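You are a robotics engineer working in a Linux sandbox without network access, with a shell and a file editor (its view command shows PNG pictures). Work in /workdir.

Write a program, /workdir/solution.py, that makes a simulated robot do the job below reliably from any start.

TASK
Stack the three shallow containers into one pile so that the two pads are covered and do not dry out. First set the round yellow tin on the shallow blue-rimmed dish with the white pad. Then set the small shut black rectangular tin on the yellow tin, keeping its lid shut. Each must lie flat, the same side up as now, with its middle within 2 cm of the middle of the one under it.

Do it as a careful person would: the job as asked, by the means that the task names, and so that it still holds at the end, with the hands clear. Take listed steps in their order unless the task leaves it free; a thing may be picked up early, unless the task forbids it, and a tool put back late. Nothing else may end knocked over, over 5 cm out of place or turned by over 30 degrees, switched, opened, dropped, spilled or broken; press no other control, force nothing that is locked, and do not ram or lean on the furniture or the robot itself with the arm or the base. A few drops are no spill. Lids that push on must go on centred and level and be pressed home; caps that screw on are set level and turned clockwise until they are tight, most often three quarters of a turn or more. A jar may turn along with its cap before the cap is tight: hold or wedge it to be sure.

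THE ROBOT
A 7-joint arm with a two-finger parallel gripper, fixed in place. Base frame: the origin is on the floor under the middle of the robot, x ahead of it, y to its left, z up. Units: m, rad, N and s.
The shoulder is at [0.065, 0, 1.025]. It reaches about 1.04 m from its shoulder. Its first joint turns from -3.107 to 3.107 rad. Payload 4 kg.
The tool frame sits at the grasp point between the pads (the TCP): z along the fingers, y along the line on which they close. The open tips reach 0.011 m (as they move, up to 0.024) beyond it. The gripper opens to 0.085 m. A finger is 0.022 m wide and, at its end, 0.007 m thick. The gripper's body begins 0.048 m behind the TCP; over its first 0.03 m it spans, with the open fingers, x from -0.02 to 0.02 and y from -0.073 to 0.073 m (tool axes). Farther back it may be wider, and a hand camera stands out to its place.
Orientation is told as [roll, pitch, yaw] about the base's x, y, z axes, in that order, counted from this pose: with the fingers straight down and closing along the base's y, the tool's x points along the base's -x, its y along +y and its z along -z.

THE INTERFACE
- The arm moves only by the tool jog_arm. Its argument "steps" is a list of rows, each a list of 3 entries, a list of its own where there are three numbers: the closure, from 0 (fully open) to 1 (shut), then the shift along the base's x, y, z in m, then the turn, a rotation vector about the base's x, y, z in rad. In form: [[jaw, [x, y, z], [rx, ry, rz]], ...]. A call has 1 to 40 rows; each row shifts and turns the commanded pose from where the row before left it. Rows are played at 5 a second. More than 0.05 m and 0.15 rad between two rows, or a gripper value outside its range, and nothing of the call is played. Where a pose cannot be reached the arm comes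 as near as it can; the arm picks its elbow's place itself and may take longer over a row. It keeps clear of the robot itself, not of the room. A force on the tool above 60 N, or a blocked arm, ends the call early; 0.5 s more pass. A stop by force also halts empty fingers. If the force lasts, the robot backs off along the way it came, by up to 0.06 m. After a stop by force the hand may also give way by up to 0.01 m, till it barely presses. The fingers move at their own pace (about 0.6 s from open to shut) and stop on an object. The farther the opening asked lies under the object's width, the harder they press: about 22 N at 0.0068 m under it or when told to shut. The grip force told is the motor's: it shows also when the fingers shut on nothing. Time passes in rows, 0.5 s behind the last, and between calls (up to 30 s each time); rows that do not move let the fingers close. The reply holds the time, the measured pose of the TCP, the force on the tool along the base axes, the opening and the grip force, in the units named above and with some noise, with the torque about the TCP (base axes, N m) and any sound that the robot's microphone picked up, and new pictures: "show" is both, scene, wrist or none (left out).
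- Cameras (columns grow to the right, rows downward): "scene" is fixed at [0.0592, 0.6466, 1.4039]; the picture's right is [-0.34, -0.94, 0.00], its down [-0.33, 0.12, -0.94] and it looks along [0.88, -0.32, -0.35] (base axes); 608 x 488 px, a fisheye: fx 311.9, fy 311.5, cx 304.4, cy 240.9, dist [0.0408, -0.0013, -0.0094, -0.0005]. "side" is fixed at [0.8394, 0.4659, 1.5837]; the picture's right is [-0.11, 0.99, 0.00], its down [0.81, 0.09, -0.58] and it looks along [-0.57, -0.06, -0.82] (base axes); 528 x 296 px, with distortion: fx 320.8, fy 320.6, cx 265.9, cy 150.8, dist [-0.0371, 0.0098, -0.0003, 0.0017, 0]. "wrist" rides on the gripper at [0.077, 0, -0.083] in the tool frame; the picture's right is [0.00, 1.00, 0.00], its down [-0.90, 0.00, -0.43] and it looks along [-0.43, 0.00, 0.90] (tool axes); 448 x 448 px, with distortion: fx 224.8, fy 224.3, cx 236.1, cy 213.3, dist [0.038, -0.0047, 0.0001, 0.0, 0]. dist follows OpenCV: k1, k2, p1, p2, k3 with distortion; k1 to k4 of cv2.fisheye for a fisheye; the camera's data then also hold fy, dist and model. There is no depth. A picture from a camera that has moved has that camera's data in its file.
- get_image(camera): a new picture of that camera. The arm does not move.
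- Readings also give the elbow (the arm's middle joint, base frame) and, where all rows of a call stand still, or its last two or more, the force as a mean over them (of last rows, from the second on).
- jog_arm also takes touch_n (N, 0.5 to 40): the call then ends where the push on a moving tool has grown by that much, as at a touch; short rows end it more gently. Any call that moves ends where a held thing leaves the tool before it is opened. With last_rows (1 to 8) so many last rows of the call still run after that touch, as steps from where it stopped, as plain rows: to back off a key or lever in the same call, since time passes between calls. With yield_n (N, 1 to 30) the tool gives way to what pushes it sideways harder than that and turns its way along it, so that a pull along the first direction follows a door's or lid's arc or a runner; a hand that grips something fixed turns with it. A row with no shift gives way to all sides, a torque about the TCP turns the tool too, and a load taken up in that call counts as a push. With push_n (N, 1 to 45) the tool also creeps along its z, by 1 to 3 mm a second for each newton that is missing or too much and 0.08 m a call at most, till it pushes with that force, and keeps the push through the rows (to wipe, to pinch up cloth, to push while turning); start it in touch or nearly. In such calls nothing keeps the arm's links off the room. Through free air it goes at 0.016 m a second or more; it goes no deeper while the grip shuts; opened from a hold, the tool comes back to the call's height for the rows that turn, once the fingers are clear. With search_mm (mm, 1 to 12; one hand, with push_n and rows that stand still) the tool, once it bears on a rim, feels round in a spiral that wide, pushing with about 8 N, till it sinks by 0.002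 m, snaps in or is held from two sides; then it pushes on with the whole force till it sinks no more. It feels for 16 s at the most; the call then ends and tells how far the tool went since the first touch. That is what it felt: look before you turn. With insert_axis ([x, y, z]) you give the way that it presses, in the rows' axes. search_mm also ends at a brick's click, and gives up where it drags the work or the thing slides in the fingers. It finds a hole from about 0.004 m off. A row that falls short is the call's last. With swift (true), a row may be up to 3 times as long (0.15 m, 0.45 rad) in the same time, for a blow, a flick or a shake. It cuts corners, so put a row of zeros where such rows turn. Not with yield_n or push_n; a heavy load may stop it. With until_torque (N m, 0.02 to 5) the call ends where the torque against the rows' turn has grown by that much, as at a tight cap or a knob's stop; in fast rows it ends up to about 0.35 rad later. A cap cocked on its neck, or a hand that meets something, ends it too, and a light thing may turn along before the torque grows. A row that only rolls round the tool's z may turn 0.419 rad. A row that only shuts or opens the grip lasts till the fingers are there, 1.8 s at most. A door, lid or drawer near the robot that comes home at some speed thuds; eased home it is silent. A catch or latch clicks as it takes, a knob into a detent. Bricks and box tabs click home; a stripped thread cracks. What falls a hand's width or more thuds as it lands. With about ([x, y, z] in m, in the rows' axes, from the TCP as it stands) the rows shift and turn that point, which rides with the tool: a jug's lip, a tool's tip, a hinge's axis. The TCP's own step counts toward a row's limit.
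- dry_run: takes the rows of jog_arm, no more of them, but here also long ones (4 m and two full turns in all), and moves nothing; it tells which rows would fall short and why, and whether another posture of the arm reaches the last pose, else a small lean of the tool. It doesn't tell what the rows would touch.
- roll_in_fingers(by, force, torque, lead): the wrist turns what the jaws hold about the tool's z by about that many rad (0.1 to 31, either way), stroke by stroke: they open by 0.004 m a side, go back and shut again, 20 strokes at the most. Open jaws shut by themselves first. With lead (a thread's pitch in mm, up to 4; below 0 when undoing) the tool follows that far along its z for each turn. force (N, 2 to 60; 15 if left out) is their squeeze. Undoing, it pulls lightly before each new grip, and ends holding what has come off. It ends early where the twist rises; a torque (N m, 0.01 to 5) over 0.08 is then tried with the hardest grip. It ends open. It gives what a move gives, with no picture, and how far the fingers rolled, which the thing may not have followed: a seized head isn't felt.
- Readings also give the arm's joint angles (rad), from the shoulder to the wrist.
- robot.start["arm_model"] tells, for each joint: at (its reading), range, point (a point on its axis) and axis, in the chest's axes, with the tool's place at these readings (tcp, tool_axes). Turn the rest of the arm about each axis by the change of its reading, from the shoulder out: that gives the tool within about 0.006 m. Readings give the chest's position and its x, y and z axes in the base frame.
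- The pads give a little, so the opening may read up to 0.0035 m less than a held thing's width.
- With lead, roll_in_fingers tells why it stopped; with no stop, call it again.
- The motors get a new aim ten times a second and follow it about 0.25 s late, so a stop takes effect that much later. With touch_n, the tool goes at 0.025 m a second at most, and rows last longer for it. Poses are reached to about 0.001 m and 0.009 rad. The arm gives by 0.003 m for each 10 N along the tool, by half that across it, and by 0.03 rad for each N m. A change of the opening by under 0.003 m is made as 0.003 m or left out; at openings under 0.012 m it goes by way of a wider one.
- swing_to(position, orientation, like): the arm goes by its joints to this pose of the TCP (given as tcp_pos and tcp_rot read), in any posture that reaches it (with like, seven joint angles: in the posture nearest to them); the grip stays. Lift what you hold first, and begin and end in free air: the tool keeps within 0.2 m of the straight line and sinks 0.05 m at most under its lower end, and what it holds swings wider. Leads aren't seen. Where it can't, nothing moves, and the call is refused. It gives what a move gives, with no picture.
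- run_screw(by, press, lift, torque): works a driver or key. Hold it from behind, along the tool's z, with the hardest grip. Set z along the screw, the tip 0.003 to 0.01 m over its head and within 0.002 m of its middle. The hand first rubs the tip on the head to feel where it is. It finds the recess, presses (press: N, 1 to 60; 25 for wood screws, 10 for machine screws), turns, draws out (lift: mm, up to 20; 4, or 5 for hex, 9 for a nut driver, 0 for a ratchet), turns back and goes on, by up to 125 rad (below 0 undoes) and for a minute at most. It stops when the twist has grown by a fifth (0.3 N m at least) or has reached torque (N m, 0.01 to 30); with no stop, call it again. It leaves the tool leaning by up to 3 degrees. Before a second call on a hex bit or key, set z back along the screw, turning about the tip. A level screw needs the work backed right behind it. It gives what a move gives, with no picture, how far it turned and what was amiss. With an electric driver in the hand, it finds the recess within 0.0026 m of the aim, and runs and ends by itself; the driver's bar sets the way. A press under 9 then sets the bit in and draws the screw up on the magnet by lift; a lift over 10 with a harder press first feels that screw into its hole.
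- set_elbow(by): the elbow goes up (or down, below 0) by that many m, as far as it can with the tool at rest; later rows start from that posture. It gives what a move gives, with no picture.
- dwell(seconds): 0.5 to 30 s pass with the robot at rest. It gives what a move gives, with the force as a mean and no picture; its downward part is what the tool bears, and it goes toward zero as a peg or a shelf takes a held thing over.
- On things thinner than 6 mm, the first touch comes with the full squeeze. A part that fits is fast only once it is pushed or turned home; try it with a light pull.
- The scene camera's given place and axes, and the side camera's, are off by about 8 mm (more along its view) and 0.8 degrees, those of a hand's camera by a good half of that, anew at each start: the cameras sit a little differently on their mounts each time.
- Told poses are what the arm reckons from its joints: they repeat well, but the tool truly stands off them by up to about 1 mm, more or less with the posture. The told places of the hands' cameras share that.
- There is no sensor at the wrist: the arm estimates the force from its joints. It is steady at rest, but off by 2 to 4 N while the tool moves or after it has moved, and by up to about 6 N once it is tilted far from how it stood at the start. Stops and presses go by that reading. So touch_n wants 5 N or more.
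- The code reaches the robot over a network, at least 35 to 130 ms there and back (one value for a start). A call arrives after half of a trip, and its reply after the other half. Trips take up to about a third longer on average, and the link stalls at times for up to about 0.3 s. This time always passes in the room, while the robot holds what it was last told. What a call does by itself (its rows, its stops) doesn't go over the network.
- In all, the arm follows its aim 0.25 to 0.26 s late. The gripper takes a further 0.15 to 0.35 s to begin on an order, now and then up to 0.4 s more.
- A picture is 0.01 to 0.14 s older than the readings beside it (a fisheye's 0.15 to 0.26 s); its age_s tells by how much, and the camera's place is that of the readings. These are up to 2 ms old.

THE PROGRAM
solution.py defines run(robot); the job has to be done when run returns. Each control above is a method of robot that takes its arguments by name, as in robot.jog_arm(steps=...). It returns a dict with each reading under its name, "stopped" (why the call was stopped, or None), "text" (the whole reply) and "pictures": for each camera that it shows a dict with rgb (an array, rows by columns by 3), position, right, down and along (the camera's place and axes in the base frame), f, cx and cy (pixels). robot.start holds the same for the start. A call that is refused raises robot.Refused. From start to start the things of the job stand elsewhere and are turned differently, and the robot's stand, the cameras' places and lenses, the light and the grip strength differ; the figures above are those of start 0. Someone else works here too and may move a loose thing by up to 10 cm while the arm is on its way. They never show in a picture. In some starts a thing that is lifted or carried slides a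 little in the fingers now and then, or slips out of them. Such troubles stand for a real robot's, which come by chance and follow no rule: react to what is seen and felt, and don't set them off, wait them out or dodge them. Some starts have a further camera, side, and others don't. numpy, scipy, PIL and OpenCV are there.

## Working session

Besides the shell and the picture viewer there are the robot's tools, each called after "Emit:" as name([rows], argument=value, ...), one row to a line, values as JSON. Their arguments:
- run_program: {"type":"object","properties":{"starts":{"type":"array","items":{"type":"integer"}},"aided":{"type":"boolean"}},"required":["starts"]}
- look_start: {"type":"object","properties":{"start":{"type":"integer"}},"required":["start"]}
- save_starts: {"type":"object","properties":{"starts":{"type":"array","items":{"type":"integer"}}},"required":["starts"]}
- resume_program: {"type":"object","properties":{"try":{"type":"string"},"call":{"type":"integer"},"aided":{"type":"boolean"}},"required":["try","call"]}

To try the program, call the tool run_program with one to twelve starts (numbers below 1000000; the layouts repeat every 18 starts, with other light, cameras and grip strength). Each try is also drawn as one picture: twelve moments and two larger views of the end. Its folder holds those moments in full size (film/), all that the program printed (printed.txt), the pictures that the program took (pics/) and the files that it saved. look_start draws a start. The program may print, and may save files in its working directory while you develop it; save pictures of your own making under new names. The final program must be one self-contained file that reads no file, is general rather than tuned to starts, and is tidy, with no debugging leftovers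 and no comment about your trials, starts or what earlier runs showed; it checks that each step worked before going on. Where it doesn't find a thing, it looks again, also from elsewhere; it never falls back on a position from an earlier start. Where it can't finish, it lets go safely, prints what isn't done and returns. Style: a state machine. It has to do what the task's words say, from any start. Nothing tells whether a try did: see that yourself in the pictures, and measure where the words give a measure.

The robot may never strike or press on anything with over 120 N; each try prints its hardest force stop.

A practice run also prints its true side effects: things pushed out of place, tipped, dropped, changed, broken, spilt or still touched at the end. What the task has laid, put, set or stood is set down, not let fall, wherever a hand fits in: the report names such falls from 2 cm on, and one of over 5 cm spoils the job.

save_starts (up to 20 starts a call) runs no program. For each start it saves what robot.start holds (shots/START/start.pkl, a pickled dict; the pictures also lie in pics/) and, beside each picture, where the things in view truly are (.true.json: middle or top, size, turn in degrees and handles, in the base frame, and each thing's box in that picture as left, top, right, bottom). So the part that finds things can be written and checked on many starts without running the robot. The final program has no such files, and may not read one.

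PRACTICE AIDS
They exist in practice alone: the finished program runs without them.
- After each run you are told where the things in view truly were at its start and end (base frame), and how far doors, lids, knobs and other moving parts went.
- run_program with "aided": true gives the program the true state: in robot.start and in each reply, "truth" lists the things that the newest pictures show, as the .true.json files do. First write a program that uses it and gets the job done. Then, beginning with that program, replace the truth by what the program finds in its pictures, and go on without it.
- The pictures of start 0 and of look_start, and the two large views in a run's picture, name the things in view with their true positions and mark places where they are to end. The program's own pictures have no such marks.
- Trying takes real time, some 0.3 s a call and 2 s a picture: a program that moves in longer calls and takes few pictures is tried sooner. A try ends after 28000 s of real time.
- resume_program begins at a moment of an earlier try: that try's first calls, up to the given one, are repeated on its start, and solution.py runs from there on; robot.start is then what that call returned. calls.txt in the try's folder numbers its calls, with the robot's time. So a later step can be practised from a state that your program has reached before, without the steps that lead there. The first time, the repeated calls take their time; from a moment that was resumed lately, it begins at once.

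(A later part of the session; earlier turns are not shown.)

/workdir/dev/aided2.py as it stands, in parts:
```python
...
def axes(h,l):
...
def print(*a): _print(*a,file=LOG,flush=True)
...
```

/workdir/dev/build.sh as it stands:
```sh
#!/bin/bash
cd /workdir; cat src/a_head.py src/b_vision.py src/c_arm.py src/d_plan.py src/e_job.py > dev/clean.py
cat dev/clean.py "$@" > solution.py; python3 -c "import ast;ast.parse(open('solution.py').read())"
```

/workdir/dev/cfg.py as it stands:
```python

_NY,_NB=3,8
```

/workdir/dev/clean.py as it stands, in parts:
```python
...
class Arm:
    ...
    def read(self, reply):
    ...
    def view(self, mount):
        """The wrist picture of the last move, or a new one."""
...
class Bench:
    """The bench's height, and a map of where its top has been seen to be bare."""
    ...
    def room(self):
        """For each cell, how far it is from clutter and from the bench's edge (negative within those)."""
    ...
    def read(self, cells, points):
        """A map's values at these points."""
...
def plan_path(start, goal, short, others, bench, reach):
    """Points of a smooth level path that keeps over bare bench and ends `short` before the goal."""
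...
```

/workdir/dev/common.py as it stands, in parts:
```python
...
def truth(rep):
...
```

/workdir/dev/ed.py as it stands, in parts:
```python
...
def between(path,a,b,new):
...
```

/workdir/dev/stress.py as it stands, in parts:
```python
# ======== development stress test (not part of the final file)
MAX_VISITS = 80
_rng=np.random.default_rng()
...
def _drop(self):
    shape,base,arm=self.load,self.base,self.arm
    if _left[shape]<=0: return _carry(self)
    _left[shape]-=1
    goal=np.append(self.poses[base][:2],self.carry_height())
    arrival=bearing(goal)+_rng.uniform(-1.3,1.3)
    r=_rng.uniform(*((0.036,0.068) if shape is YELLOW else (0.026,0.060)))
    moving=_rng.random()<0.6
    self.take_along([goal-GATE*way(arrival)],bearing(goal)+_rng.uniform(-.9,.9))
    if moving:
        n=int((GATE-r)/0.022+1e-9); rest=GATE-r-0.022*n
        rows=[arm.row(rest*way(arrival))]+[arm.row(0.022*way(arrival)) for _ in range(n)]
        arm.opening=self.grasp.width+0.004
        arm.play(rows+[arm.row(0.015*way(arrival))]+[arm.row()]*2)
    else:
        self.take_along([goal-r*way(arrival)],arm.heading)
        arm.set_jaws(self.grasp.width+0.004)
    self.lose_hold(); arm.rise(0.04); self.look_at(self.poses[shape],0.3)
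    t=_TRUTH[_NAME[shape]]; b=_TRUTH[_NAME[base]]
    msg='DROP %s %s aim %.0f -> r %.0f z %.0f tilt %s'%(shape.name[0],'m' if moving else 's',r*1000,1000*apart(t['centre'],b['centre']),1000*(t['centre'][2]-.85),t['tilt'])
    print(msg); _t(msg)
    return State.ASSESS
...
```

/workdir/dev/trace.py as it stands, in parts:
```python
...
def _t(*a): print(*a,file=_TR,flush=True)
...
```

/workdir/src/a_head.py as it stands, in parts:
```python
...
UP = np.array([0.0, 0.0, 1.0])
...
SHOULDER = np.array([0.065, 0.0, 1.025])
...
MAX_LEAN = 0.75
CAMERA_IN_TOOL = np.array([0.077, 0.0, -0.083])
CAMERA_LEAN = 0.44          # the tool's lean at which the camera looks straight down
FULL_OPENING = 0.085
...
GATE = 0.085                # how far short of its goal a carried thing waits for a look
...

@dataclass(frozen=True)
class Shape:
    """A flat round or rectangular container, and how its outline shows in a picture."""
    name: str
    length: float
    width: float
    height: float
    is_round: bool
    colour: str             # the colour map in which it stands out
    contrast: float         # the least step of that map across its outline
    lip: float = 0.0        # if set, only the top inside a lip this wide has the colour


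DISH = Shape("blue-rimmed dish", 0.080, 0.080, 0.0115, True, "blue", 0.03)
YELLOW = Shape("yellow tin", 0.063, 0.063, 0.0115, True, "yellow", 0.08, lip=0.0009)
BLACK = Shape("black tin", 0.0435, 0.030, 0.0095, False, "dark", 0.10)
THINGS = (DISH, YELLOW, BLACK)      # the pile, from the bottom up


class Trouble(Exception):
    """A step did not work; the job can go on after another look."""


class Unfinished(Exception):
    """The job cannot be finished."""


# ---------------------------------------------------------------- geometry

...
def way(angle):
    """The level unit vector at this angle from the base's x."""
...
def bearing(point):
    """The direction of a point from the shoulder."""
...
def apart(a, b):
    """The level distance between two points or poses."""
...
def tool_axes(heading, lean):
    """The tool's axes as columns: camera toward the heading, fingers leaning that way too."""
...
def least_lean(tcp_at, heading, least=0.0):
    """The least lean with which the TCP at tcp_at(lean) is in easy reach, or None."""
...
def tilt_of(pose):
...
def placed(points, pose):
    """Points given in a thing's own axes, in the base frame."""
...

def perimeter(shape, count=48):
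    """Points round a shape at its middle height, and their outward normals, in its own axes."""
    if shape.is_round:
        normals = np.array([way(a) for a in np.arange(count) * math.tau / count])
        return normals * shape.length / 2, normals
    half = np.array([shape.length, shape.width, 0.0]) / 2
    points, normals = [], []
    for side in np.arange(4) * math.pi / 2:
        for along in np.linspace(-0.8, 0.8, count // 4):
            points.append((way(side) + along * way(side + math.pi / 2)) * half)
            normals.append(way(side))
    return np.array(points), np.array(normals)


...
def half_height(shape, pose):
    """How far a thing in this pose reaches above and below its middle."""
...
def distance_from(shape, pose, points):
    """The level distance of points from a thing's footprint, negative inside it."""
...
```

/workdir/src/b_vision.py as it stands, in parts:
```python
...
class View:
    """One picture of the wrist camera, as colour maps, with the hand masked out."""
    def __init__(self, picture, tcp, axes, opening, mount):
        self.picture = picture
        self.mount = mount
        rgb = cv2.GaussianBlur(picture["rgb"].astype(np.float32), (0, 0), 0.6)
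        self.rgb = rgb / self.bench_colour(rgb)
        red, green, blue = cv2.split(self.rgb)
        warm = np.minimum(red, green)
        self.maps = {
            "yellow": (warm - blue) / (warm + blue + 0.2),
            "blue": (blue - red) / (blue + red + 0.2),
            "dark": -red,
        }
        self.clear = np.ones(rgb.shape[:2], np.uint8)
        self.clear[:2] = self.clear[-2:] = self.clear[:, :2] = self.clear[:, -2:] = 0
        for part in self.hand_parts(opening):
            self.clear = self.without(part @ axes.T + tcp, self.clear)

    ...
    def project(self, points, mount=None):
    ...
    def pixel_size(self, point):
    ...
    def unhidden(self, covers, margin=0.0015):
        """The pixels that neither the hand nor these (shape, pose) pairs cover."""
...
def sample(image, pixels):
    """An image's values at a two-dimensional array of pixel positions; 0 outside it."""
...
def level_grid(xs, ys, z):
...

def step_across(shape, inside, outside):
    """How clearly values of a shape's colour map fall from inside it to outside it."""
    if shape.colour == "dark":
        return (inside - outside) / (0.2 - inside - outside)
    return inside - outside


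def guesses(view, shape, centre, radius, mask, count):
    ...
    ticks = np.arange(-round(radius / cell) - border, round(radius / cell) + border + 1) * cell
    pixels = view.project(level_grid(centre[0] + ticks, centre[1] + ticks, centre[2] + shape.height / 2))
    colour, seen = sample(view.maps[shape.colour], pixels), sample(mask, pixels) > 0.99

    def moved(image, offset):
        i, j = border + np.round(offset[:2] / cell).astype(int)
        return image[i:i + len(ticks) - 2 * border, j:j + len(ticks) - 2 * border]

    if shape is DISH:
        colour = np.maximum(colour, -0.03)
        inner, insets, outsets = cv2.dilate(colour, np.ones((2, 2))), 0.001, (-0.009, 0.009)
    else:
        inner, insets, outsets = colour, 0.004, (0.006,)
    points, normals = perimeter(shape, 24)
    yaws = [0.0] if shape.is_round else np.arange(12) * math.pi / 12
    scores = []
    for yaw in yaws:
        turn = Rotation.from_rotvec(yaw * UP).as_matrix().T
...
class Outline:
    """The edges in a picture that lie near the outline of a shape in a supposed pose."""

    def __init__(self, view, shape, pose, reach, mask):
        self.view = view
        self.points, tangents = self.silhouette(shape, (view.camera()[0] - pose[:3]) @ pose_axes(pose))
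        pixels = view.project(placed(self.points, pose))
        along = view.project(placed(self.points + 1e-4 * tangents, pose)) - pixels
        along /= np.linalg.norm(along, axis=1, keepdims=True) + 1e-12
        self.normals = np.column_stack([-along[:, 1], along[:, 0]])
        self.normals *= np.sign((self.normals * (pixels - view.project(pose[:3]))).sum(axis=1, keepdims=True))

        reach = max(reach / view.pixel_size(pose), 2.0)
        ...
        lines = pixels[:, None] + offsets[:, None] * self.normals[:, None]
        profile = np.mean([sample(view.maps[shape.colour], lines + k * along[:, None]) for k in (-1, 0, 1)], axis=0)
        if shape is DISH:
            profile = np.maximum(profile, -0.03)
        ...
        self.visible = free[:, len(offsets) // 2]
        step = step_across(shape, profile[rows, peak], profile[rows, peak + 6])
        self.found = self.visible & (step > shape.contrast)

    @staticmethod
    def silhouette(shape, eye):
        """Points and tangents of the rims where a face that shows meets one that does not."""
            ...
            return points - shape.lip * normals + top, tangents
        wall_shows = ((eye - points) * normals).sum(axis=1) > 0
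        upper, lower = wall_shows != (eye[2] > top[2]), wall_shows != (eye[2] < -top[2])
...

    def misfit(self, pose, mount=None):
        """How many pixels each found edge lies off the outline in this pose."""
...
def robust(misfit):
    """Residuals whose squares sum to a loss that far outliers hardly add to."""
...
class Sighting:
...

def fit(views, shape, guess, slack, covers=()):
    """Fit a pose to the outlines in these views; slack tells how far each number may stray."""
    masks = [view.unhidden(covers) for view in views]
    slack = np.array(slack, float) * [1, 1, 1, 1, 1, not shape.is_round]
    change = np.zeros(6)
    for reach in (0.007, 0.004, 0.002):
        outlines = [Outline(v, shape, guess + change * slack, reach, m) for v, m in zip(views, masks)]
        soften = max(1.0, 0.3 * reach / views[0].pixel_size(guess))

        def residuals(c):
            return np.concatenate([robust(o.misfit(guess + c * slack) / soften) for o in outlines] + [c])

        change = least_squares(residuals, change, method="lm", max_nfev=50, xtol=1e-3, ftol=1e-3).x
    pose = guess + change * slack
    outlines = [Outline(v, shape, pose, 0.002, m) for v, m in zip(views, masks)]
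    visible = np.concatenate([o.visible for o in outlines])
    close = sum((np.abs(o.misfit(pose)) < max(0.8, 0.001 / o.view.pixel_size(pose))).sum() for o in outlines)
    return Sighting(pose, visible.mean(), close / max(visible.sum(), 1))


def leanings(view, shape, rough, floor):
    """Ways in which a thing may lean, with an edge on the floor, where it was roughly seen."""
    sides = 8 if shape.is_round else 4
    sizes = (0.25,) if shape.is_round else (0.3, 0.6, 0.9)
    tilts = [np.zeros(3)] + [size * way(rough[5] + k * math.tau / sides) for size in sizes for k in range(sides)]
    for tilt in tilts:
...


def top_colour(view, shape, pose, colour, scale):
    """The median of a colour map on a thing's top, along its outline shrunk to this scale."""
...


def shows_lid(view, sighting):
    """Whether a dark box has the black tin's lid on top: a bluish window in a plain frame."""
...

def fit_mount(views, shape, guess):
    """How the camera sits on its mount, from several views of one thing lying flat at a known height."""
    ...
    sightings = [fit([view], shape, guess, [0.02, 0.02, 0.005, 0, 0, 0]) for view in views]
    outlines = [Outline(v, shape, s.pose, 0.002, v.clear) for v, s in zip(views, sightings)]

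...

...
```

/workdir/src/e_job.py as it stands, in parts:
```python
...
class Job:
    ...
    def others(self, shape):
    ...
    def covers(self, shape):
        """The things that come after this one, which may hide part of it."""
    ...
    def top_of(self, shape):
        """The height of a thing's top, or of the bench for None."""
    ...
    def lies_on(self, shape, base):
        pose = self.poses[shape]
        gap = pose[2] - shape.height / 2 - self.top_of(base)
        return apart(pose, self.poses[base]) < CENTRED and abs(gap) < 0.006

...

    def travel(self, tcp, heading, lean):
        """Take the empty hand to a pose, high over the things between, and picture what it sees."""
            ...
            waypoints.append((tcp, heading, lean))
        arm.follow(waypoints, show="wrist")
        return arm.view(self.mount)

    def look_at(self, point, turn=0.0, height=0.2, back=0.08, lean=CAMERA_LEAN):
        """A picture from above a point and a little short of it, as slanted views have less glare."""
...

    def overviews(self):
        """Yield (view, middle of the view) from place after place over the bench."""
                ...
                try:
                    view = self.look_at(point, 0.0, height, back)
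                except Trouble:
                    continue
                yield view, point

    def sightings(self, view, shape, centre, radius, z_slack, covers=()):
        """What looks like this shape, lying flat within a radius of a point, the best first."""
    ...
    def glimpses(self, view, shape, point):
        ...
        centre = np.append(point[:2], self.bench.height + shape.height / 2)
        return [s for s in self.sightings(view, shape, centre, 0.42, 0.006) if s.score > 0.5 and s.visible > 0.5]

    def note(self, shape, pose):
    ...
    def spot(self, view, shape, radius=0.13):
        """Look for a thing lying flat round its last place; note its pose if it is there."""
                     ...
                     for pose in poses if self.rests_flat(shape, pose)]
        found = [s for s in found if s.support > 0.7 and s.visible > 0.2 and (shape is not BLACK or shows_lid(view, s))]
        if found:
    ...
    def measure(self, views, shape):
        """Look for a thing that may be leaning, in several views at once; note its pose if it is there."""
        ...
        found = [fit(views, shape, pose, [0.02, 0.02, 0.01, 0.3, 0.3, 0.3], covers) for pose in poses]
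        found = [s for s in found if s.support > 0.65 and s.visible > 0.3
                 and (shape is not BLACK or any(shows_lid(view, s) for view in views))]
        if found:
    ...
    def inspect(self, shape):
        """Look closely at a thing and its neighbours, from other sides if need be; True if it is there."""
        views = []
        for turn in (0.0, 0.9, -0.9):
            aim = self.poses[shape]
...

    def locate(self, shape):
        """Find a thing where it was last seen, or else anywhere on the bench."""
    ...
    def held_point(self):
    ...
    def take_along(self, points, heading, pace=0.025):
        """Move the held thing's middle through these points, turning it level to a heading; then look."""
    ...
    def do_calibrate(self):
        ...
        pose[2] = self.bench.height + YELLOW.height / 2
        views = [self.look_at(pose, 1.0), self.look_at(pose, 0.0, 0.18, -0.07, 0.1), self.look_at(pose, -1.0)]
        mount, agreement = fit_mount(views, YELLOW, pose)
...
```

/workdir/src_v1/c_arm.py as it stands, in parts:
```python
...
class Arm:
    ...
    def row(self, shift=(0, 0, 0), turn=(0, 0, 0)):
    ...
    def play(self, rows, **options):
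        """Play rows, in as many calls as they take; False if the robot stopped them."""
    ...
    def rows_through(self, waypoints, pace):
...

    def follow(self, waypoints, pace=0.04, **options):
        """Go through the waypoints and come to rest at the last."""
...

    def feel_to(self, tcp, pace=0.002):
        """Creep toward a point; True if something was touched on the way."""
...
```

View /workdir/pics/m.png

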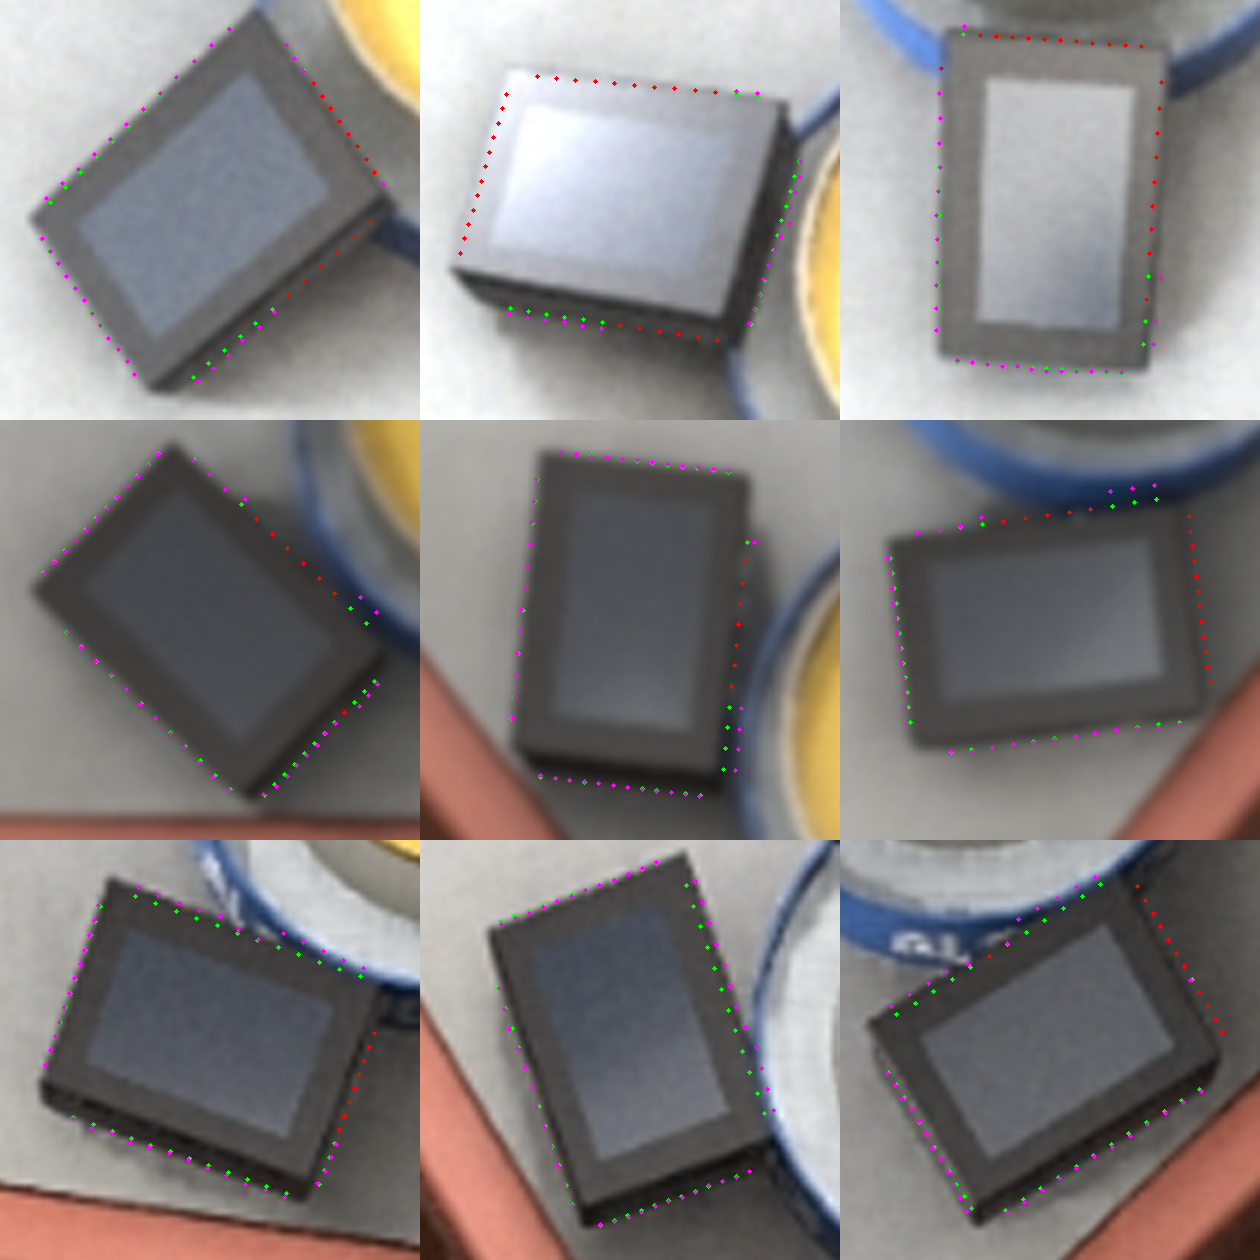

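```bash
cd /workdir && python3 - <<'E'
import sys; sys.path.insert(0,'dev'); from ed import *
A='src/a_head.py'; B='src/b_vision.py'
between(A,"@dataclass(frozen=True)\nclass Shape","THINGS =",'''@dataclass(frozen=True)
class Mark:
    """An outline that shows in pictures: a thing's silhouette, or else a patch on its top."""
    colour: str             # the colour map in which it stands out
    contrast: float         # the least step of that map across it
    patch: tuple = None     # length and width


@dataclass(frozen=True)
class Shape:
    """A flat round or rectangular container."""
    name: str
    length: float
    width: float
    height: float
    is_round: bool
    marks: tuple


BLUE_RIM = Mark("blue", 0.03)
YELLOW_PAD = Mark("yellow", 0.08, (0.0612, 0.0612))
DARK_BODY = Mark("dark", 0.10)
LID_WINDOW = Mark("sheen", 0.04, (0.033, 0.021))

DISH = Shape("blue-rimmed dish", 0.080, 0.080, 0.0115, True, (BLUE_RIM,))
YELLOW = Shape("yellow tin", 0.063, 0.063, 0.0115, True, (YELLOW_PAD,))
BLACK = Shape("black tin", 0.0435, 0.030, 0.0095, False, (DARK_BODY, LID_WINDOW))
''')
between(A,"def perimeter(","    points, normals = [], []",'''def perimeter(shape, count=48, size=None):
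    """Points round a shape at its middle height, and their outward normals, in its own axes."""
    half = np.array([*(size or (shape.length, shape.width)), 0.0]) / 2
    if shape.is_round:
        normals = np.array([way(a) for a in np.arange(count) * math.tau / count])
        return normals * half, normals
''')
sub(B,'''            "blue": (blue - red) / (blue + red + 0.2),
            "dark": -red,
''','''            "blue": (blue - red) / (blue + red + 0.2),
            "dark": -red,
            "sheen": blue,
''')
between(B,"def step_across","    peaks = ",'''def step_across(mark, inside, outside):
    """How clearly values of a mark's colour map fall from inside it to outside it."""
    if mark in BLACK.marks:
        return (inside - outside) / (0.2 + np.abs(inside + outside))
    if mark is YELLOW_PAD:
        return np.maximum(inside, 0) - np.maximum(outside, 0)
    return inside - outside


def guesses(view, shape, centre, radius, mask, count):
    """The likeliest flat poses of a shape within a radius of a point, at that point's height."""
    cell, border = 0.002, 26
    ticks = np.arange(-round(radius / cell) - border, round(radius / cell) + border + 1) * cell
    pixels = view.project(level_grid(centre[0] + ticks, centre[1] + ticks, centre[2] + shape.height / 2))
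    seen = sample(mask, pixels) > 0.99

    def moved(image, offset):
        i, j = border + np.round(offset[:2] / cell).astype(int)
        return image[i:i + len(ticks) - 2 * border, j:j + len(ticks) - 2 * border]

    def match(mark, yaw):
        inner = colour = colours[mark]
        inset, outsets = (0.003, (0.003,)) if mark is LID_WINDOW else (0.004, (0.006,))
        if mark is BLUE_RIM:
            colour = np.maximum(colour, -0.03)
            inner, inset, outsets = cv2.dilate(colour, np.ones((2, 2))), 0.001, (-0.009, 0.009)
        points, normals = (v @ Rotation.from_rotvec(-yaw * UP).as_matrix() for v in perimeter(shape, 24, mark.patch))
        total = weight = 0.0
        for point, normal in zip(points, normals):
            inside = moved(inner, point - inset * normal)
            outside = np.max([moved(colour, point + out * normal) for out in outsets], axis=0)
            valid = moved(seen, point - inset * normal) & moved(seen, point + outsets[-1] * normal)
            total = total + valid * np.clip(step_across(mark, inside, outside) / (3 * mark.contrast), -0.5, 1)
            weight = weight + valid
        return total / np.maximum(0.6 * weight + 0.4 * len(points), 1)

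    colours = {mark: sample(view.maps[mark.colour], pixels) for mark in shape.marks}
    yaws = [0.0] if shape.is_round else np.arange(12) * math.pi / 12
    scores = [np.mean([match(mark, yaw) for mark in shape.marks], axis=0) for yaw in yaws]
    best, turn = np.max(scores, axis=0), np.argmax(scores, axis=0)
''')
sub(B,'''    """The edges in a picture that lie near the outline of a shape in a supposed pose."""

    def __init__(self, view, shape, pose, reach, mask):
        self.view = view
        self.points, tangents = self.silhouette(shape, (view''','''    """The edges in a picture that lie near one mark of a shape in a supposed pose."""

    def __init__(self, view, shape, mark, pose, reach, mask):
        self.view = view
        self.points, tangents = self.trace(shape, mark, (view''')
sub(B,"view.maps[shape.colour], lines","view.maps[mark.colour], lines")
sub(B,"        if shape is DISH:\n            profile","        if mark is BLUE_RIM:\n            profile")
sub(B,"step_across(shape, profile[rows, peak], profile[rows, peak + 6])","step_across(mark, profile[rows, peak], profile[rows, peak + 6])")
sub(B,"(step > shape.contrast)","(step > mark.contrast)")
between(B,"    def silhouette(","        wall_shows = ((eye",'''    def trace(shape, mark, eye):
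        """Points and tangents of a patch's edge, or of the rims where a face that shows meets one that does not."""
        points, normals = perimeter(shape, size=mark.patch)
        top, tangents = shape.height / 2 * UP, np.cross(UP, normals)
        if mark.patch:
            return points + top, tangents
''')
between(B,"def fit(views","def leanings",'''def fit(views, shape, guess, slack, covers=()):
    """Fit a pose to the outlines in these views; slack tells how far each number may stray."""
    masks = [view.unhidden(covers) for view in views]
    slack = np.array(slack, float) * [1, 1, 1, 1, 1, not shape.is_round]

    def outlines_at(pose, reach):
        return [Outline(view, shape, mark, pose, reach, mask) for view, mask in zip(views, masks) for mark in shape.marks]

    change = np.zeros(6)
    for reach in (0.007, 0.004, 0.002):
        outlines = outlines_at(guess + change * slack, reach)
        soften = max(1.0, 0.3 * reach / views[0].pixel_size(guess))

        def residuals(c):
            return np.concatenate([robust(o.misfit(guess + c * slack) / soften) for o in outlines] + [c])

        change = least_squares(residuals, change, method="lm", max_nfev=50, xtol=1e-3, ftol=1e-3).x
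    pose = guess + change * slack
    outlines = outlines_at(pose, 0.002)
    visible = np.concatenate([o.visible for o in outlines])
    close = sum((np.abs(o.misfit(pose)) < max(0.8, 0.001 / o.view.pixel_size(pose))).sum() for o in outlines)
    return Sighting(pose, visible.mean(), close / max(visible.sum(), 1))


''')
between(B,"def top_colour","def fit_mount","")
sub(B,"Outline(v, shape, s.pose, 0.002, v.clear)","Outline(v, shape, shape.marks[0], s.pose, 0.002, v.clear)")
J='src/e_job.py'
sub(J," and (shape is not BLACK or shows_lid(view, s))]","]")
sub(J,'''        found = [s for s in found if s.support > 0.65 and s.visible > 0.3
                 and (shape is not BLACK or any(shows_lid(view, s) for view in views))]''','''        found = [s for s in found if s.support > 0.6 and s.visible > 0.3]''')
E
dev/build.sh dev/trace.py
cat > dev/t4.py <<'E'
import sys,pickle,numpy as np,math,glob
sys.path.insert(0,'dev'); import clean as C
def V(v): return C.View(v['picture'],v['tcp'],v['axes'],v['width'],v['mount'])
for run in sorted(glob.glob('runs/00[67]_*')):
    L=pickle.load(open(run+'/log.pkl','rb'))['views']; R=[]
    for v in L[:60]:
        t=v['truth'].get('pick tin')
        if not t or t['tilt'] or not v['mount'].any() or v['width']<0.05: continue
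        p=np.array([*t['centre'][:2],t['centre'][2]+.001,0,0,math.radians(t['yaw'])]); w=V(v)
        if w.pixel_size(p)>0.0011: continue
        s=C.fit([w],C.BLACK,p,[.02,.02,0,0,0,.3])
        if s.visible<0.95 or s.support<0.6: continue
        r=[]
        for m in C.BLACK.marks:
            o=C.Outline(w,C.BLACK,m,s.pose,0.002,w.clear); d=-((w.project(C.placed(o.points,s.pose))-o.edges)*o.normals).sum(axis=1)*w.pixel_size(p)*1000
            half=np.array(m.patch or (C.BLACK.length,C.BLACK.width))/2
            ends=np.abs(np.abs(o.points[:,0])-half[0])<1e-6
            r+=[2*np.nanmean(np.where(o.found,d,np.nan)[ends]),2*np.nanmean(np.where(o.found,d,np.nan)[~ends]),o.found.mean()]
        R.append(r+[s.support])
    if R: print(run,len(R),np.round(np.nanmedian(R,axis=0),2),'min',np.round(np.min(R,axis=0)[[2,5,6]],2))
E
python3 dev/t4.py 2>/dev/null
```

```text
runs/006_start12 7 [-0.4   0.56  1.   -1.23 -1.13  1.    0.98] min [0.96 1.   0.88]
runs/006_start4 5 [-0.14  0.53  1.   -1.12 -1.15  1.    0.97] min [0.98 1.   0.8 ]
runs/006_start6 11 [-0.59  0.11  1.   -1.58 -1.34  1.    0.81] min [0.88 1.   0.75]
runs/006_start8 2 [2.46 1.88 1.   1.16 0.27 1.   0.65] min [1.   1.   0.62]
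runs/007_start0 2 [ 0.02  0.13  1.   -1.42 -1.37  1.    0.8 ] min [1.   1.   0.75]
runs/007_start10 6 [-0.62  0.24  0.99 -1.35 -1.21  1.    0.86] min [0.81 1.   0.67]
runs/007_start14 10 [-0.47 -0.34  0.88 -1.18 -0.8   1.    0.89] min [0.67 1.   0.68]
runs/007_start5 1 [-0.24  0.77  1.   -1.35 -1.27  1.    0.88] min [1.   1.   0.88]
runs/007_start7 18 [ 0.26  0.95  1.   -1.12 -1.09  1.    0.94] min [0.94 1.   0.9 ]
runs/007_start8 9 [-0.85 -0.44  1.   -1.52 -1.26  1.    0.88] min [1.   1.   0.75]
```

```bash
cd /workdir && sed -i 's/(0.033, 0.021))/(0.0317, 0.0198))/' src/a_head.py && dev/build.sh dev/trace.py && cat > dev/t5.py <<'E'
import sys,pickle,numpy as np,math,time
sys.path.insert(0,'dev'); import clean as C
from multiprocessing import Pool
G=pickle.load(open('dev/mset.pkl','rb'))
N={C.DISH:'alcohol pad dish',C.YELLOW:'oil pad tin',C.BLACK:'pick tin'}
def V(v): return C.View(v['picture'],v['tcp'],v['axes'],v['width'],v['mount'])
def job(truth):
    j=C.Job.__new__(C.Job); j.bench=C.Bench(); j.bench.height=0.8505; j.calibrated=True; j.doubtful=set()
    j.poses={s:np.array([*truth[n]['centre'],0,0,math.radians(truth[n]['yaw'])]) for s,n in N.items() if n in truth}
    return j
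def one(g):
    run,ks,name,vs=g; T=vs[-1]['truth']; shape=[s for s in N if N[s]==name][0]; j=job(T); t=T[name]
    j.poses[shape][:3]+=[0.012,-0.01,0]; j.poses[shape][2]=0.856
    W=[V(v) for v in vs]; t0=time.time(); ok=j.measure(W,shape); p=j.poses[shape]
    s=C.fit(W,shape,p,[0]*6,j.covers(shape))
    return f"{run[4:]}:{ks[0]} {name[:3]} {'' if ok else 'FAIL'} e{1000*np.linalg.norm(p[:3]-t['centre']):.0f} t{t['tilt']}/{math.degrees(C.tilt_of(p)):.0f} s{s.support:.2f} {time.time()-t0:.0f}s"
if __name__=='__main__':
    R=Pool(8).map(one,G)
    for k in range(0,len(R),3): print(' | '.join(R[k:k+3]))
E
nproc; OMP_NUM_THREADS=1 python3 dev/t5.py
```

```text
2
start0:24 oil  e1 t13/13 s0.99 3s | start0:33 oil  e1 t13/11 s0.97 4s | start0:37 oil  e1 t13/10 s0.97 3s
start0:41 oil  e1 t13/11 s0.94 3s | start0:49 oil  e1 t13/10 s1.00 3s | start0:53 oil  e1 t13/11 s0.99 4s
start0:77 pic  e1 t23/25 s0.90 12s | start0:85 pic  e1 t17/15 s0.85 12s | start0:112 pic  e1 t29/26 s0.92 14s
start10:45 pic  e2 t17/15 s0.69 13s | start10:51 pic  e2 t17/16 s0.70 14s | start10:57 pic  e2 t17/17 s0.71 13s
start14:55 pic  e4 t55/54 s0.85 16s | start14:60 pic  e4 t55/53 s0.85 15s | start14:85 pic  e2 t0/1 s0.85 13s
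start14:93 pic  e2 t32/32 s0.88 15s | start5:20 oil  e1 t13/12 s0.93 3s | start5:28 oil  e2 t13/13 s1.00 3s
start5:33 oil  e2 t13/13 s1.00 3s | start5:37 oil  e2 t13/13 s0.99 3s | start5:49 oil  e2 t13/13 s1.00 4s
start5:57 oil  e1 t13/12 s0.99 3s | start5:81 pic  e2 t16/16 s0.90 12s | start5:89 pic  e1 t0/3 s0.93 11s
start5:103 pic  e2 t0/3 s0.80 12s | start5:108 pic  e2 t0/4 s0.81 13s | start5:112 pic  e3 t0/4 s0.81 12s
start5:116 pic  e2 t0/3 s0.79 12s | start5:120 pic  e2 t0/4 s0.81 11s | start5:123 pic  e2 t0/4 s0.74 13s
start5:131 pic  e1 t0/2 s0.86 13s | start5:140 pic  e1 t33/33 s0.91 13s | start7:18 oil  e1 t17/17 s0.99 3s
start7:27 oil  e1 t12/10 s0.98 4s | start7:31 oil  e1 t12/9 s0.98 4s | start7:35 oil  e1 t12/9 s0.93 4s
start7:39 oil  e1 t12/9 s0.94 4s | start7:49 oil  e1 t12/9 s0.92 4s | start7:53 oil  e1 t12/10 s0.97 4s
start7:62 oil  e2 t12/12 s0.94 3s | start7:66 oil  e2 t12/12 s0.93 4s | start7:70 oil  e2 t12/12 s0.94 3s
start7:81 oil  e2 t12/12 s1.00 4s | start7:93 pic FAIL e19 t35/0 s0.06 13s | start7:97 pic FAIL e19 t35/0 s0.06 15s
start7:102 pic  e1 t35/34 s0.60 5s | start8:24 oil  e2 t13/12 s0.97 4s | start8:29 oil  e1 t13/12 s0.99 4s
start8:34 oil  e1 t13/12 s0.97 4s | start8:42 oil  e1 t15/16 s0.95 4s | start8:54 pic  e2 t51/50 s0.85 13s
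start8:62 pic  e1 t27/25 s0.98 4s | start8:73 pic  e1 t15/14 s0.76 10s | start8:77 pic  e1 t15/11 s0.79 5s
start8:81 pic  e1 t15/16 s0.77 9s
```

```bash
cd /workdir && python3 - <<'E'
import sys; sys.path.insert(0,'dev'); from ed import *
J='src/e_job.py'; C='src/c_arm.py'
between(C,"    def follow(","    def feel_to",'''    def follow(self, waypoints, pace=0.04, tolerance=0.008, **options):
        """Go through the waypoints and come to rest at the last."""
        finished = self.play(self.rows_through(waypoints, pace) + [self.row()], **options)
        if not finished or np.linalg.norm(self.tcp - waypoints[-1][0]) > tolerance:
            raise Trouble(self.reply["stopped"] or "the arm fell short of its aim")

''')
sub(J,"    def travel(self, tcp, heading, lean):","    def travel(self, tcp, heading, lean, **options):")
sub(J,'''arm.follow(waypoints, show="wrist")
        return arm.view''','''arm.follow(waypoints, show="wrist", **options)
        return arm.view''')
between(J,"    def look_at(","    def overviews",'''    def look_at(self, point, turn=0.0, height=0.2, back=0.08):
        """A picture from above a point and short of it or beyond it, as slanted views have less glare."""
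        heading = bearing(point) + turn
        eye = point[:3] + height * UP - back * way(heading)

        def tcp_at(lean):
            return eye - tool_axes(heading, lean) @ CAMERA_IN_TOOL

        lean = least_lean(tcp_at, heading, CAMERA_LEAN if back > 0 else 0.1) or MAX_LEAN
        self.arm.opening = FULL_OPENING
        return self.travel(tcp_at(lean), heading, lean, tolerance=math.inf)

''')
sub(J,'''                try:
                    view = self.look_at(point, 0.0, height, back)
                except Trouble:
                    continue
                yield view, point
''','''                yield self.look_at(point, 0.0, height, back), point
''')
sub(J,"self.look_at(pose, 0.0, 0.18, -0.07, 0.1)","self.look_at(pose, 0.0, 0.18, -0.07)")
sub(J,'''        return [s for s in self.sightings(view, shape, centre, 0.42, 0.006) if s.score > 0.5 and s.visible > 0.5]''','''        return [s for s in self.sightings(view, shape, centre, 0.42, 0.006)
                if s.score > 0.5 and s.visible > 0.5 and 0.35 < apart(s.pose, SHOULDER) < 1.0]''')
between(J,"        views = []\n        for turn in (0.0, 0.9, -0.9):","    def locate",'''        for back in (0.08, -0.07):
            views = []
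            for turn in (0.0, 0.9, -0.9):
                aim = self.poses[shape]
                view = self.look_at(aim, turn, back=back)
                views.append(view)
                seen = [s for s in THINGS[::-1] if s in self.poses and apart(self.poses[s], aim) < 0.1
                        and self.spot(view, s, 0.13 if s is shape else 0.03)]
                self.bench.note(view, self.poses.items())
                if shape in seen and apart(self.poses[shape], aim) < 0.06:
                    return True
            if self.calibrated and self.measure(views, shape):
                return True
        return False

''')
sub(J,"gap = pose[2] - shape.height / 2 - self.top_of(base)","gap = pose[2] - half_height(shape, pose) - self.top_of(base)")
E
dev/build.sh dev/trace.py
cat > dev/t6.py <<'E'
import sys,pickle,numpy as np,math,glob,time,re
sys.path.insert(0,'dev'); import clean as C
from multiprocessing import Pool
N={C.DISH:'alcohol pad dish',C.YELLOW:'oil pad tin',C.BLACK:'pick tin'}
def V(v): return C.View(v['picture'],v['tcp'],v['axes'],v['width'],v['mount'])
def one(run):
    L=pickle.load(open(run+'/log.pkl','rb'))['views']
    j=C.Job.__new__(C.Job); j.bench=C.Bench(); out=run[5:]; t0=time.process_time(); n=0
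    O=[v for v in L[:6] if v['tcp'][2]>1.1]
    T={}
    for v in L[:8][::-1]: T.update(v['truth'])
    for s,name in N.items():
        tr=[];fa=[0]
        for v in O:
            w=V(v); pt=np.append(C.SHOULDER[:2],.85)+0.62*C.way(C.bearing(v['tcp'])); n+=1
            g=j.sightings(w,s,np.append(pt[:2],0.85+s.height/2),0.42,0.006)
            g=[x for x in g if x.visible>0.5]
            tr.append(max([0]+[x.score for x in g if C.apart(x.pose,T[name]['centre'])<0.025])); fa+=[x.score for x in g if C.apart(x.pose,T[name]['centre'])>=0.025]
        out+=' | %s %s F%.0f'%(s.name[:3],','.join('%.0f'%(100*x) for x in tr),100*max(fa))
    return out+' %.1fs'%((time.process_time()-t0)/n*3)
if __name__=='__main__':
    for r in Pool(2).map(one,sorted(sum([glob.glob(p) for p in sys.argv[1:]],[]))): print(r)
E
OMP_NUM_THREADS=1 python3 dev/t6.py 'runs/00[567]_*'
```

```text
005_start2 | blu 0,94,88 F8 | yel 79,0,0 F23 | bla 0,80,81 F36 0.7s
005_start8 | blu 96,100 F11 | yel 100,100 F17 | bla 66,100 F39 0.7s
006_start12 | blu 100,0 F8 | yel 96,58 F17 | bla 0,100 F48 0.6s
006_start4 | blu 90,100 F0 | yel 100,62 F22 | bla 0,100 F50 0.7s
006_start6 | blu 85,90 F11 | yel 100,94 F21 | bla 0,100 F39 0.7s
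006_start8 | blu 96,100 F11 | yel 100,100 F17 | bla 66,100 F42 0.7s
007_start0 | blu 85,100 F19 | yel 100,100 F22 | bla 0,100 F47 0.6s
007_start10 | blu 0,88 F13 | yel 100,81 F12 | bla 0,95 F41 0.6s
007_start14 | blu 76,100 F4 | yel 100,0 F23 | bla 0,98 F34 0.7s
007_start5 | blu 88,100 F11 | yel 100,58 F28 | bla 0,100 F35 0.6s
007_start7 | blu 86 F6 | yel 100 F23 | bla 100 F51 0.6s
007_start8 | blu 96,100 F11 | yel 100,100 F17 | bla 66,100 F39 0.6s
```

```bash
cd /workdir && python3 - <<'E'
import sys; sys.path.insert(0,'dev'); from ed import *
sub('dev/stress.py',"    arrival=bearing(goal)+_rng.uniform(-1.3,1.3)\n","""    room=self.bench.room()
    for _ in range(200):
        arrival=bearing(goal)+_rng.uniform(-2.0,2.0); g=goal-GATE*way(arrival)
        if self.bench.read(room,g[None])[0]>0.04 and apart(g,SHOULDER)<self.reach() and all(distance_from(s,p,g)>0.05 for s,p in self.others(shape) if apart(p,goal)>0.03): break
""")
sub('dev/stress.py',"(0.026,0.060)","(0.033,0.056)")
sub('dev/stress.py',"(0.036,0.068)","(0.042,0.068)")
sub('dev/stress.py',"    moving=_rng.random()<0.6\n","    moving=_rng.random()<0.5\n    if moving: r+=0.008\n")
sub('dev/stress.py',"    self.take_along([goal-GATE*way(arrival)],bearing(goal)+_rng.uniform(-.9,.9))\n","""    here=np.append(self.held_point()[:2],goal[2]); others=[(s,p) for s,p in self.others(shape) if apart(p,goal)>0.03]
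    self.take_along(plan_path(here,g,0.0,others,self.bench,self.reach()),bearing(goal)+_rng.uniform(-.9,.9))
""")
sub('dev/stress.py',"    print(msg); _t(msg)","    print('%s%.0f/%s'%(shape.name[0],1000*apart(t['centre'],b['centre']),t['tilt']),end=' '); _t(msg)")
sub('dev/stress.py',"MAX_VISITS = 80","MAX_VISITS = 50")
E
printf '\n_NY,_NB=2,10\n' > dev/cfg.py; dev/build.sh dev/trace.py dev/cfg.py dev/stress.py
```

```text
(no output)
```

Emit:
run_program(starts=[7,10,13,2,11,9], aided=true)

```text
start 7: the program ran to its end; ended at 483 s after 199 calls; force stops 0; side effects: none; picture: runs/008_start7/film.png
truly, at the start (base frame, m): oil pad tin middle [0.423, 0.604, 0.856], turned 49.0 degrees; alcohol pad dish middle [0.506, 0.351, 0.856], turned 116.0 degrees; pick tin middle [0.418, 0.394, 0.854], turned -128.0 degrees; pick tin lid middle [0.417, 0.394, 0.86], turned to -0.0 degrees (shut 0.0, open 120.0)
truly, at the end (base frame, m): oil pad tin middle [0.504, 0.355, 0.867], turned 35.0 degrees; alcohol pad dish middle [0.506, 0.351, 0.856], turned 115.0 degrees; pick tin middle [0.503, 0.356, 0.877], turned -141.0 degrees; pick tin lid middle [0.503, 0.357, 0.883], turned to -0.0 degrees (shut 0.0, open 120.0); gold control knob middle [0.513, 0.615, 0.857], turned -45.0 degrees; gold control knob middle [0.502, 0.658, 0.857], turned -45.0 degrees; gold control knob middle [0.684, 0.451, 0.857], turned -45.0 degrees; gold control knob middle [0.463, 0.718, 0.857], turned -45.0 degrees; tone link middle [0.636, 0.703, 0.905]; neck tone pot shaft middle [0.615, 0.732, 0.932], turned to 95.0 degrees (shut 0.0, open 300.0); neck tone pot middle [0.625, 0.735, 0.914], turned -73.0 degrees; felt oil dauber middle [0.339, 0.806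, 0.877], turned -10.0 degrees; guitar pick middle [0.811, 0.316, 0.851], turned -35.0 degrees; bridge tone pot shaft middle [0.69, 0.702, 0.929], turned to 205.0 degrees (shut 0.0, open 300.0); bridge tone pot middle [0.696, 0.703, 0.913], turned -83.0 degrees; earth braid middle [0.72, 0.681, 0.918]
truly, parts that move: pick tin lid turns from 0 (shut) to 120 (open) degrees: -0 at the start, -0 to -0 on the way, -0 at the end; neck tone pot shaft turns from 0 (shut) to 300 (open) degrees: 95 at the start, 95 to 95 on the way, 95 at the end; bridge tone pot shaft turns from 0 (shut) to 300 (open) degrees: 205 at the start, 205 to 205 on the way, 205 at the end; vibrato arm turns from 0 (shut) to 130 (open) degrees: 0 at the start, 0 to 0 on the way, 0 at the end; vibrato rocker turns from -2 (shut) to 12 (open) degrees: -0 at the start, -0 to -0 on the way, -0 at the end
APPROACH: the yellow tin has been moved
y57/14 y66/11 b64/16 b69/0 b50/34 b58/25 b51/33 b73/0 b56/0 b51/33 b79/0 b56/0 Done: yellow tin 5 mm off centre, black tin 2 mm off centre

start 10: the program ran to its end; ended at 165 s after 71 calls; force stops 0; side effects: none; picture: runs/008_start10/film.png
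truly, at the start (base frame, m): oil pad tin middle [0.378, 0.561, 0.856], turned 97.0 degrees; alcohol pad dish middle [0.73, 0.343, 0.856], turned -15.0 degrees; pick tin middle [0.716, 0.181, 0.854], turned 72.0 degrees
truly, at the end (base frame, m): oil pad tin middle [0.734, 0.344, 0.867], turned 124.0 degrees; alcohol pad dish middle [0.73, 0.343, 0.856], turned -15.0 degrees; pick tin middle [0.722, 0.281, 0.854], turned -166.0 degrees; pick tin lid middle [0.722, 0.281, 0.86], turned to -0.0 degrees (shut 0.0, open 120.0); guitar pick middle [0.846, 0.351, 0.851], turned -35.0 degrees; guitar pick middle [0.896, 0.301, 0.851], turned 85.0 degrees; gold control knob middle [0.719, 0.486, 0.857], turned -45.0 degrees; soldering block middle [1.029, 0.202, 0.859], turned -45.0 degrees; guitar pick middle [1.005, 0.327, 0.853], turned 155.0 degrees; guitar pick middle [1.058, 0.356, 0.853], turned 30.0 degrees
truly, parts that move: pick tin lid turns from 0 (shut) to 120 (open) degrees: -0 at the start, -0 to -0 on the way, -0 at the end; vibrato arm turns from 0 (shut) to 130 (open) degrees: 0 at the start, 0 to 0 on the way, 0 at the end; neck tone pot shaft turns from 0 (shut) to 300 (open) degrees: 95 at the start, 95 to 95 on the way, 95 at the end; bridge tone pot shaft turns from 0 (shut) to 300 (open) degrees: 205 at the start, 205 to 205 on the way, 205 at the end; vibrato rocker turns from -2 (shut) to 12 (open) degrees: -0 at the start, -0 to -0 on the way, -0 at the end
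APPROACH: the yellow tin has been moved
y73/0 y58/14 b64/0 Stopped: there is no room for the fingers round the black tin.
Not done: the black tin does not lie on the yellow tin.

start 13: the program ran to its end; ended at 285 s after 114 calls; force stops 0; side effects: pick tin tipped; picture: runs/008_start13/film.png
truly, at the start (base frame, m): oil pad tin middle [0.463, 0.483, 0.856], turned -173.0 degrees; alcohol pad dish middle [0.346, 0.434, 0.856], turned 52.0 degrees; pick tin middle [0.595, 0.451, 0.854], turned -46.0 degrees
truly, at the end (base frame, m): oil pad tin middle [0.346, 0.436, 0.867], turned -65.0 degrees; alcohol pad dish middle [0.346, 0.435, 0.856], turned 52.0 degrees; pick tin middle [0.429, 0.416, 0.857], turned -108.0 degrees; pick tin lid middle [0.43, 0.416, 0.851], turned to -0.0 degrees (shut 0.0, open 120.0)
truly, parts that move: pick tin lid turns from 0 (shut) to 120 (open) degrees: -0 at the start, -0 to -0 on the way, -0 at the end; bridge tone pot shaft turns from 0 (shut) to 300 (open) degrees: 205 at the start, 205 to 205 on the way, 205 at the end; vibrato arm turns from 0 (shut) to 130 (open) degrees: 0 at the start, 0 to 0 on the way, 0 at the end; vibrato rocker turns from -2 (shut) to 12 (open) degrees: -0 at the start, -0 to -0 on the way, -0 at the end
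y65/12 y58/14 b58/0 b60/17 b85/180 Stopped: the black tin was not found.
Not done: the black tin does not lie on the yellow tin.

start 2: the program ran to its end; ended at 436 s after 154 calls; force stops 0; side effects: pick tin tipped; picture: runs/008_start2/film.png
truly, at the start (base frame, m): oil pad tin middle [0.167, 0.71, 0.856], turned 85.0 degrees; alcohol pad dish middle [0.525, 0.205, 0.856], turned -81.0 degrees; pick tin middle [0.581, 0.094, 0.854], turned -60.0 degrees
truly, at the end (base frame, m): oil pad tin middle [0.528, 0.202, 0.867], turned 66.0 degrees; alcohol pad dish middle [0.525, 0.204, 0.856], turned -81.0 degrees; pick tin middle [0.571, 0.174, 0.865], turned 82.0 degrees
truly, parts that move: pick tin lid turns from 0 (shut) to 120 (open) degrees: -0 at the start, -0 to -0 on the way, 0 at the end; meter key slides from 0 (shut) to 2 (open) mm: -0 at the start, -0 to -0 on the way, -0 at the end; scale key slides from 0 (shut) to 2 (open) mm: -0 at the start, -0 to -0 on the way, -0 at the end; vibrato arm turns from 0 (shut) to 130 (open) degrees: 0 at the start, 0 to 0 on the way, 0 at the end; vibrato rocker turns from -2 (shut) to 12 (open) degrees: -0 at the start, -0 to -0 on the way, -0 at the end
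y65/12 y69/11 b24/0 b62/0 b57/19 b56/25 b51/33 b51/82 Stopped: the black tin was not found.
Not done: the black tin does not lie on the yellow tin.

start 11: the program ran to its end; ended at 646 s after 233 calls; force stops 0; side effects: none; picture: runs/008_start11/film.png
truly, at the start (base frame, m): oil pad tin middle [0.189, 0.692, 0.856], turned 112.0 degrees; alcohol pad dish middle [0.436, 0.362, 0.856], turned 145.0 degrees; pick tin middle [0.677, 0.274, 0.854], turned -156.0 degrees; pick tin lid middle [0.676, 0.274, 0.86], turned to -0.0 degrees (shut 0.0, open 120.0); gold control knob middle [0.684, 0.451, 0.857], turned -45.0 degrees
truly, at the end (base frame, m): oil pad tin middle [0.439, 0.361, 0.867], turned 123.0 degrees; alcohol pad dish middle [0.436, 0.362, 0.856], turned 145.0 degrees; pick tin middle [0.438, 0.362, 0.877], turned -19.0 degrees; pick tin lid middle [0.438, 0.361, 0.883], turned to -0.0 degrees (shut 0.0, open 120.0); gold control knob middle [0.513, 0.615, 0.857], turned -45.0 degrees; gold control knob middle [0.502, 0.658, 0.857], turned -45.0 degrees; gold control knob middle [0.684, 0.451, 0.857], turned -45.0 degrees; gold control knob middle [0.463, 0.718, 0.857], turned -45.0 degrees; felt oil dauber middle [0.339, 0.806, 0.877], turned -10.0 degrees
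truly, parts that move: pick tin lid turns from 0 (shut) to 120 (open) degrees: -0 at the start, -0 to 0.1 on the way, -0 at the end; meter key slides from 0 (shut) to 2 (open) mm: -0 at the start, -0 to -0 on the way, -0 at the end; scale key slides from 0 (shut) to 2 (open) mm: -0 at the start, -0 to -0 on the way, -0 at the end; vibrato arm turns from 0 (shut) to 130 (open) degrees: 0 at the start, 0 to 0 on the way, 0 at the end; vibrato rocker turns from -2 (shut) to 12 (open) degrees: -0 at the start, -0 to -0 on the way, -0 at the end
y68/11 y59/13 b50/35 ASSESS: stopped in row 17: the arm was blocked (arm near the robot's body); the commanded pose is now the measured one
b57/0 b65/0 b55/0 b28/0 b68/0 b65/0 b54/23 b68/0 b70/0 Done: yellow tin 3 mm off centre, black tin 1 mm off centre

start 9: the program ran to its end; ended at 586 s after 220 calls; force stops 0; side effects: none; picture: runs/008_start9/film.png
truly, at the start (base frame, m): oil pad tin middle [0.413, 0.533, 0.856], turned 143.0 degrees; alcohol pad dish middle [0.511, 0.394, 0.856], turned 110.0 degrees; pick tin middle [0.764, 0.125, 0.854], turned 127.0 degrees
truly, at the end (base frame, m): oil pad tin middle [0.513, 0.395, 0.867], turned -124.0 degrees; alcohol pad dish middle [0.511, 0.393, 0.856], turned 111.0 degrees; pick tin middle [0.511, 0.394, 0.877], turned -37.0 degrees; pick tin lid middle [0.511, 0.393, 0.883], turned to -0.0 degrees (shut 0.0, open 120.0); gold control knob middle [0.513, 0.615, 0.857], turned -45.0 degrees; gold control knob middle [0.684, 0.451, 0.857], turned -45.0 degrees; neck tone pot middle [0.625, 0.735, 0.914], turned -73.0 degrees; bridge tone pot middle [0.696, 0.703, 0.913], turned -83.0 degrees; polishing cloth middle [0.658, 0.749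, 0.9], its own corners [[0.549, 0.793, 0.852], [0.683, 0.584, 0.901], [0.78, 0.749, 0.901], [0.638, 0.881, 0.901]], 95% lying open; guitar pick middle [0.811, 0.316, 0.851], turned -35.0 degrees; bridge volume pot middle [0.733, 0.718, 0.941], turned -41.0 degrees
truly, parts that move: pick tin lid turns from 0 (shut) to 120 (open) degrees: -0 at the start, -0 to 23.8 on the way, -0 at the end; vibrato arm turns from 0 (shut) to 130 (open) degrees: 0 at the start, 0 to 0 on the way, 0 at the end; vibrato rocker turns from -2 (shut) to 12 (open) degrees: -0 at the start, -0 to -0 on the way, -0 at the end
APPROACH: the yellow tin has been moved
y51/16 y60/13 b69/0 b50/33 b68/0 b72/0 b52/26 b55/18 b58/0 b61/90 b75/0 b60/16 Done: yellow tin 3 mm off centre, black tin 2 mm off centre
```

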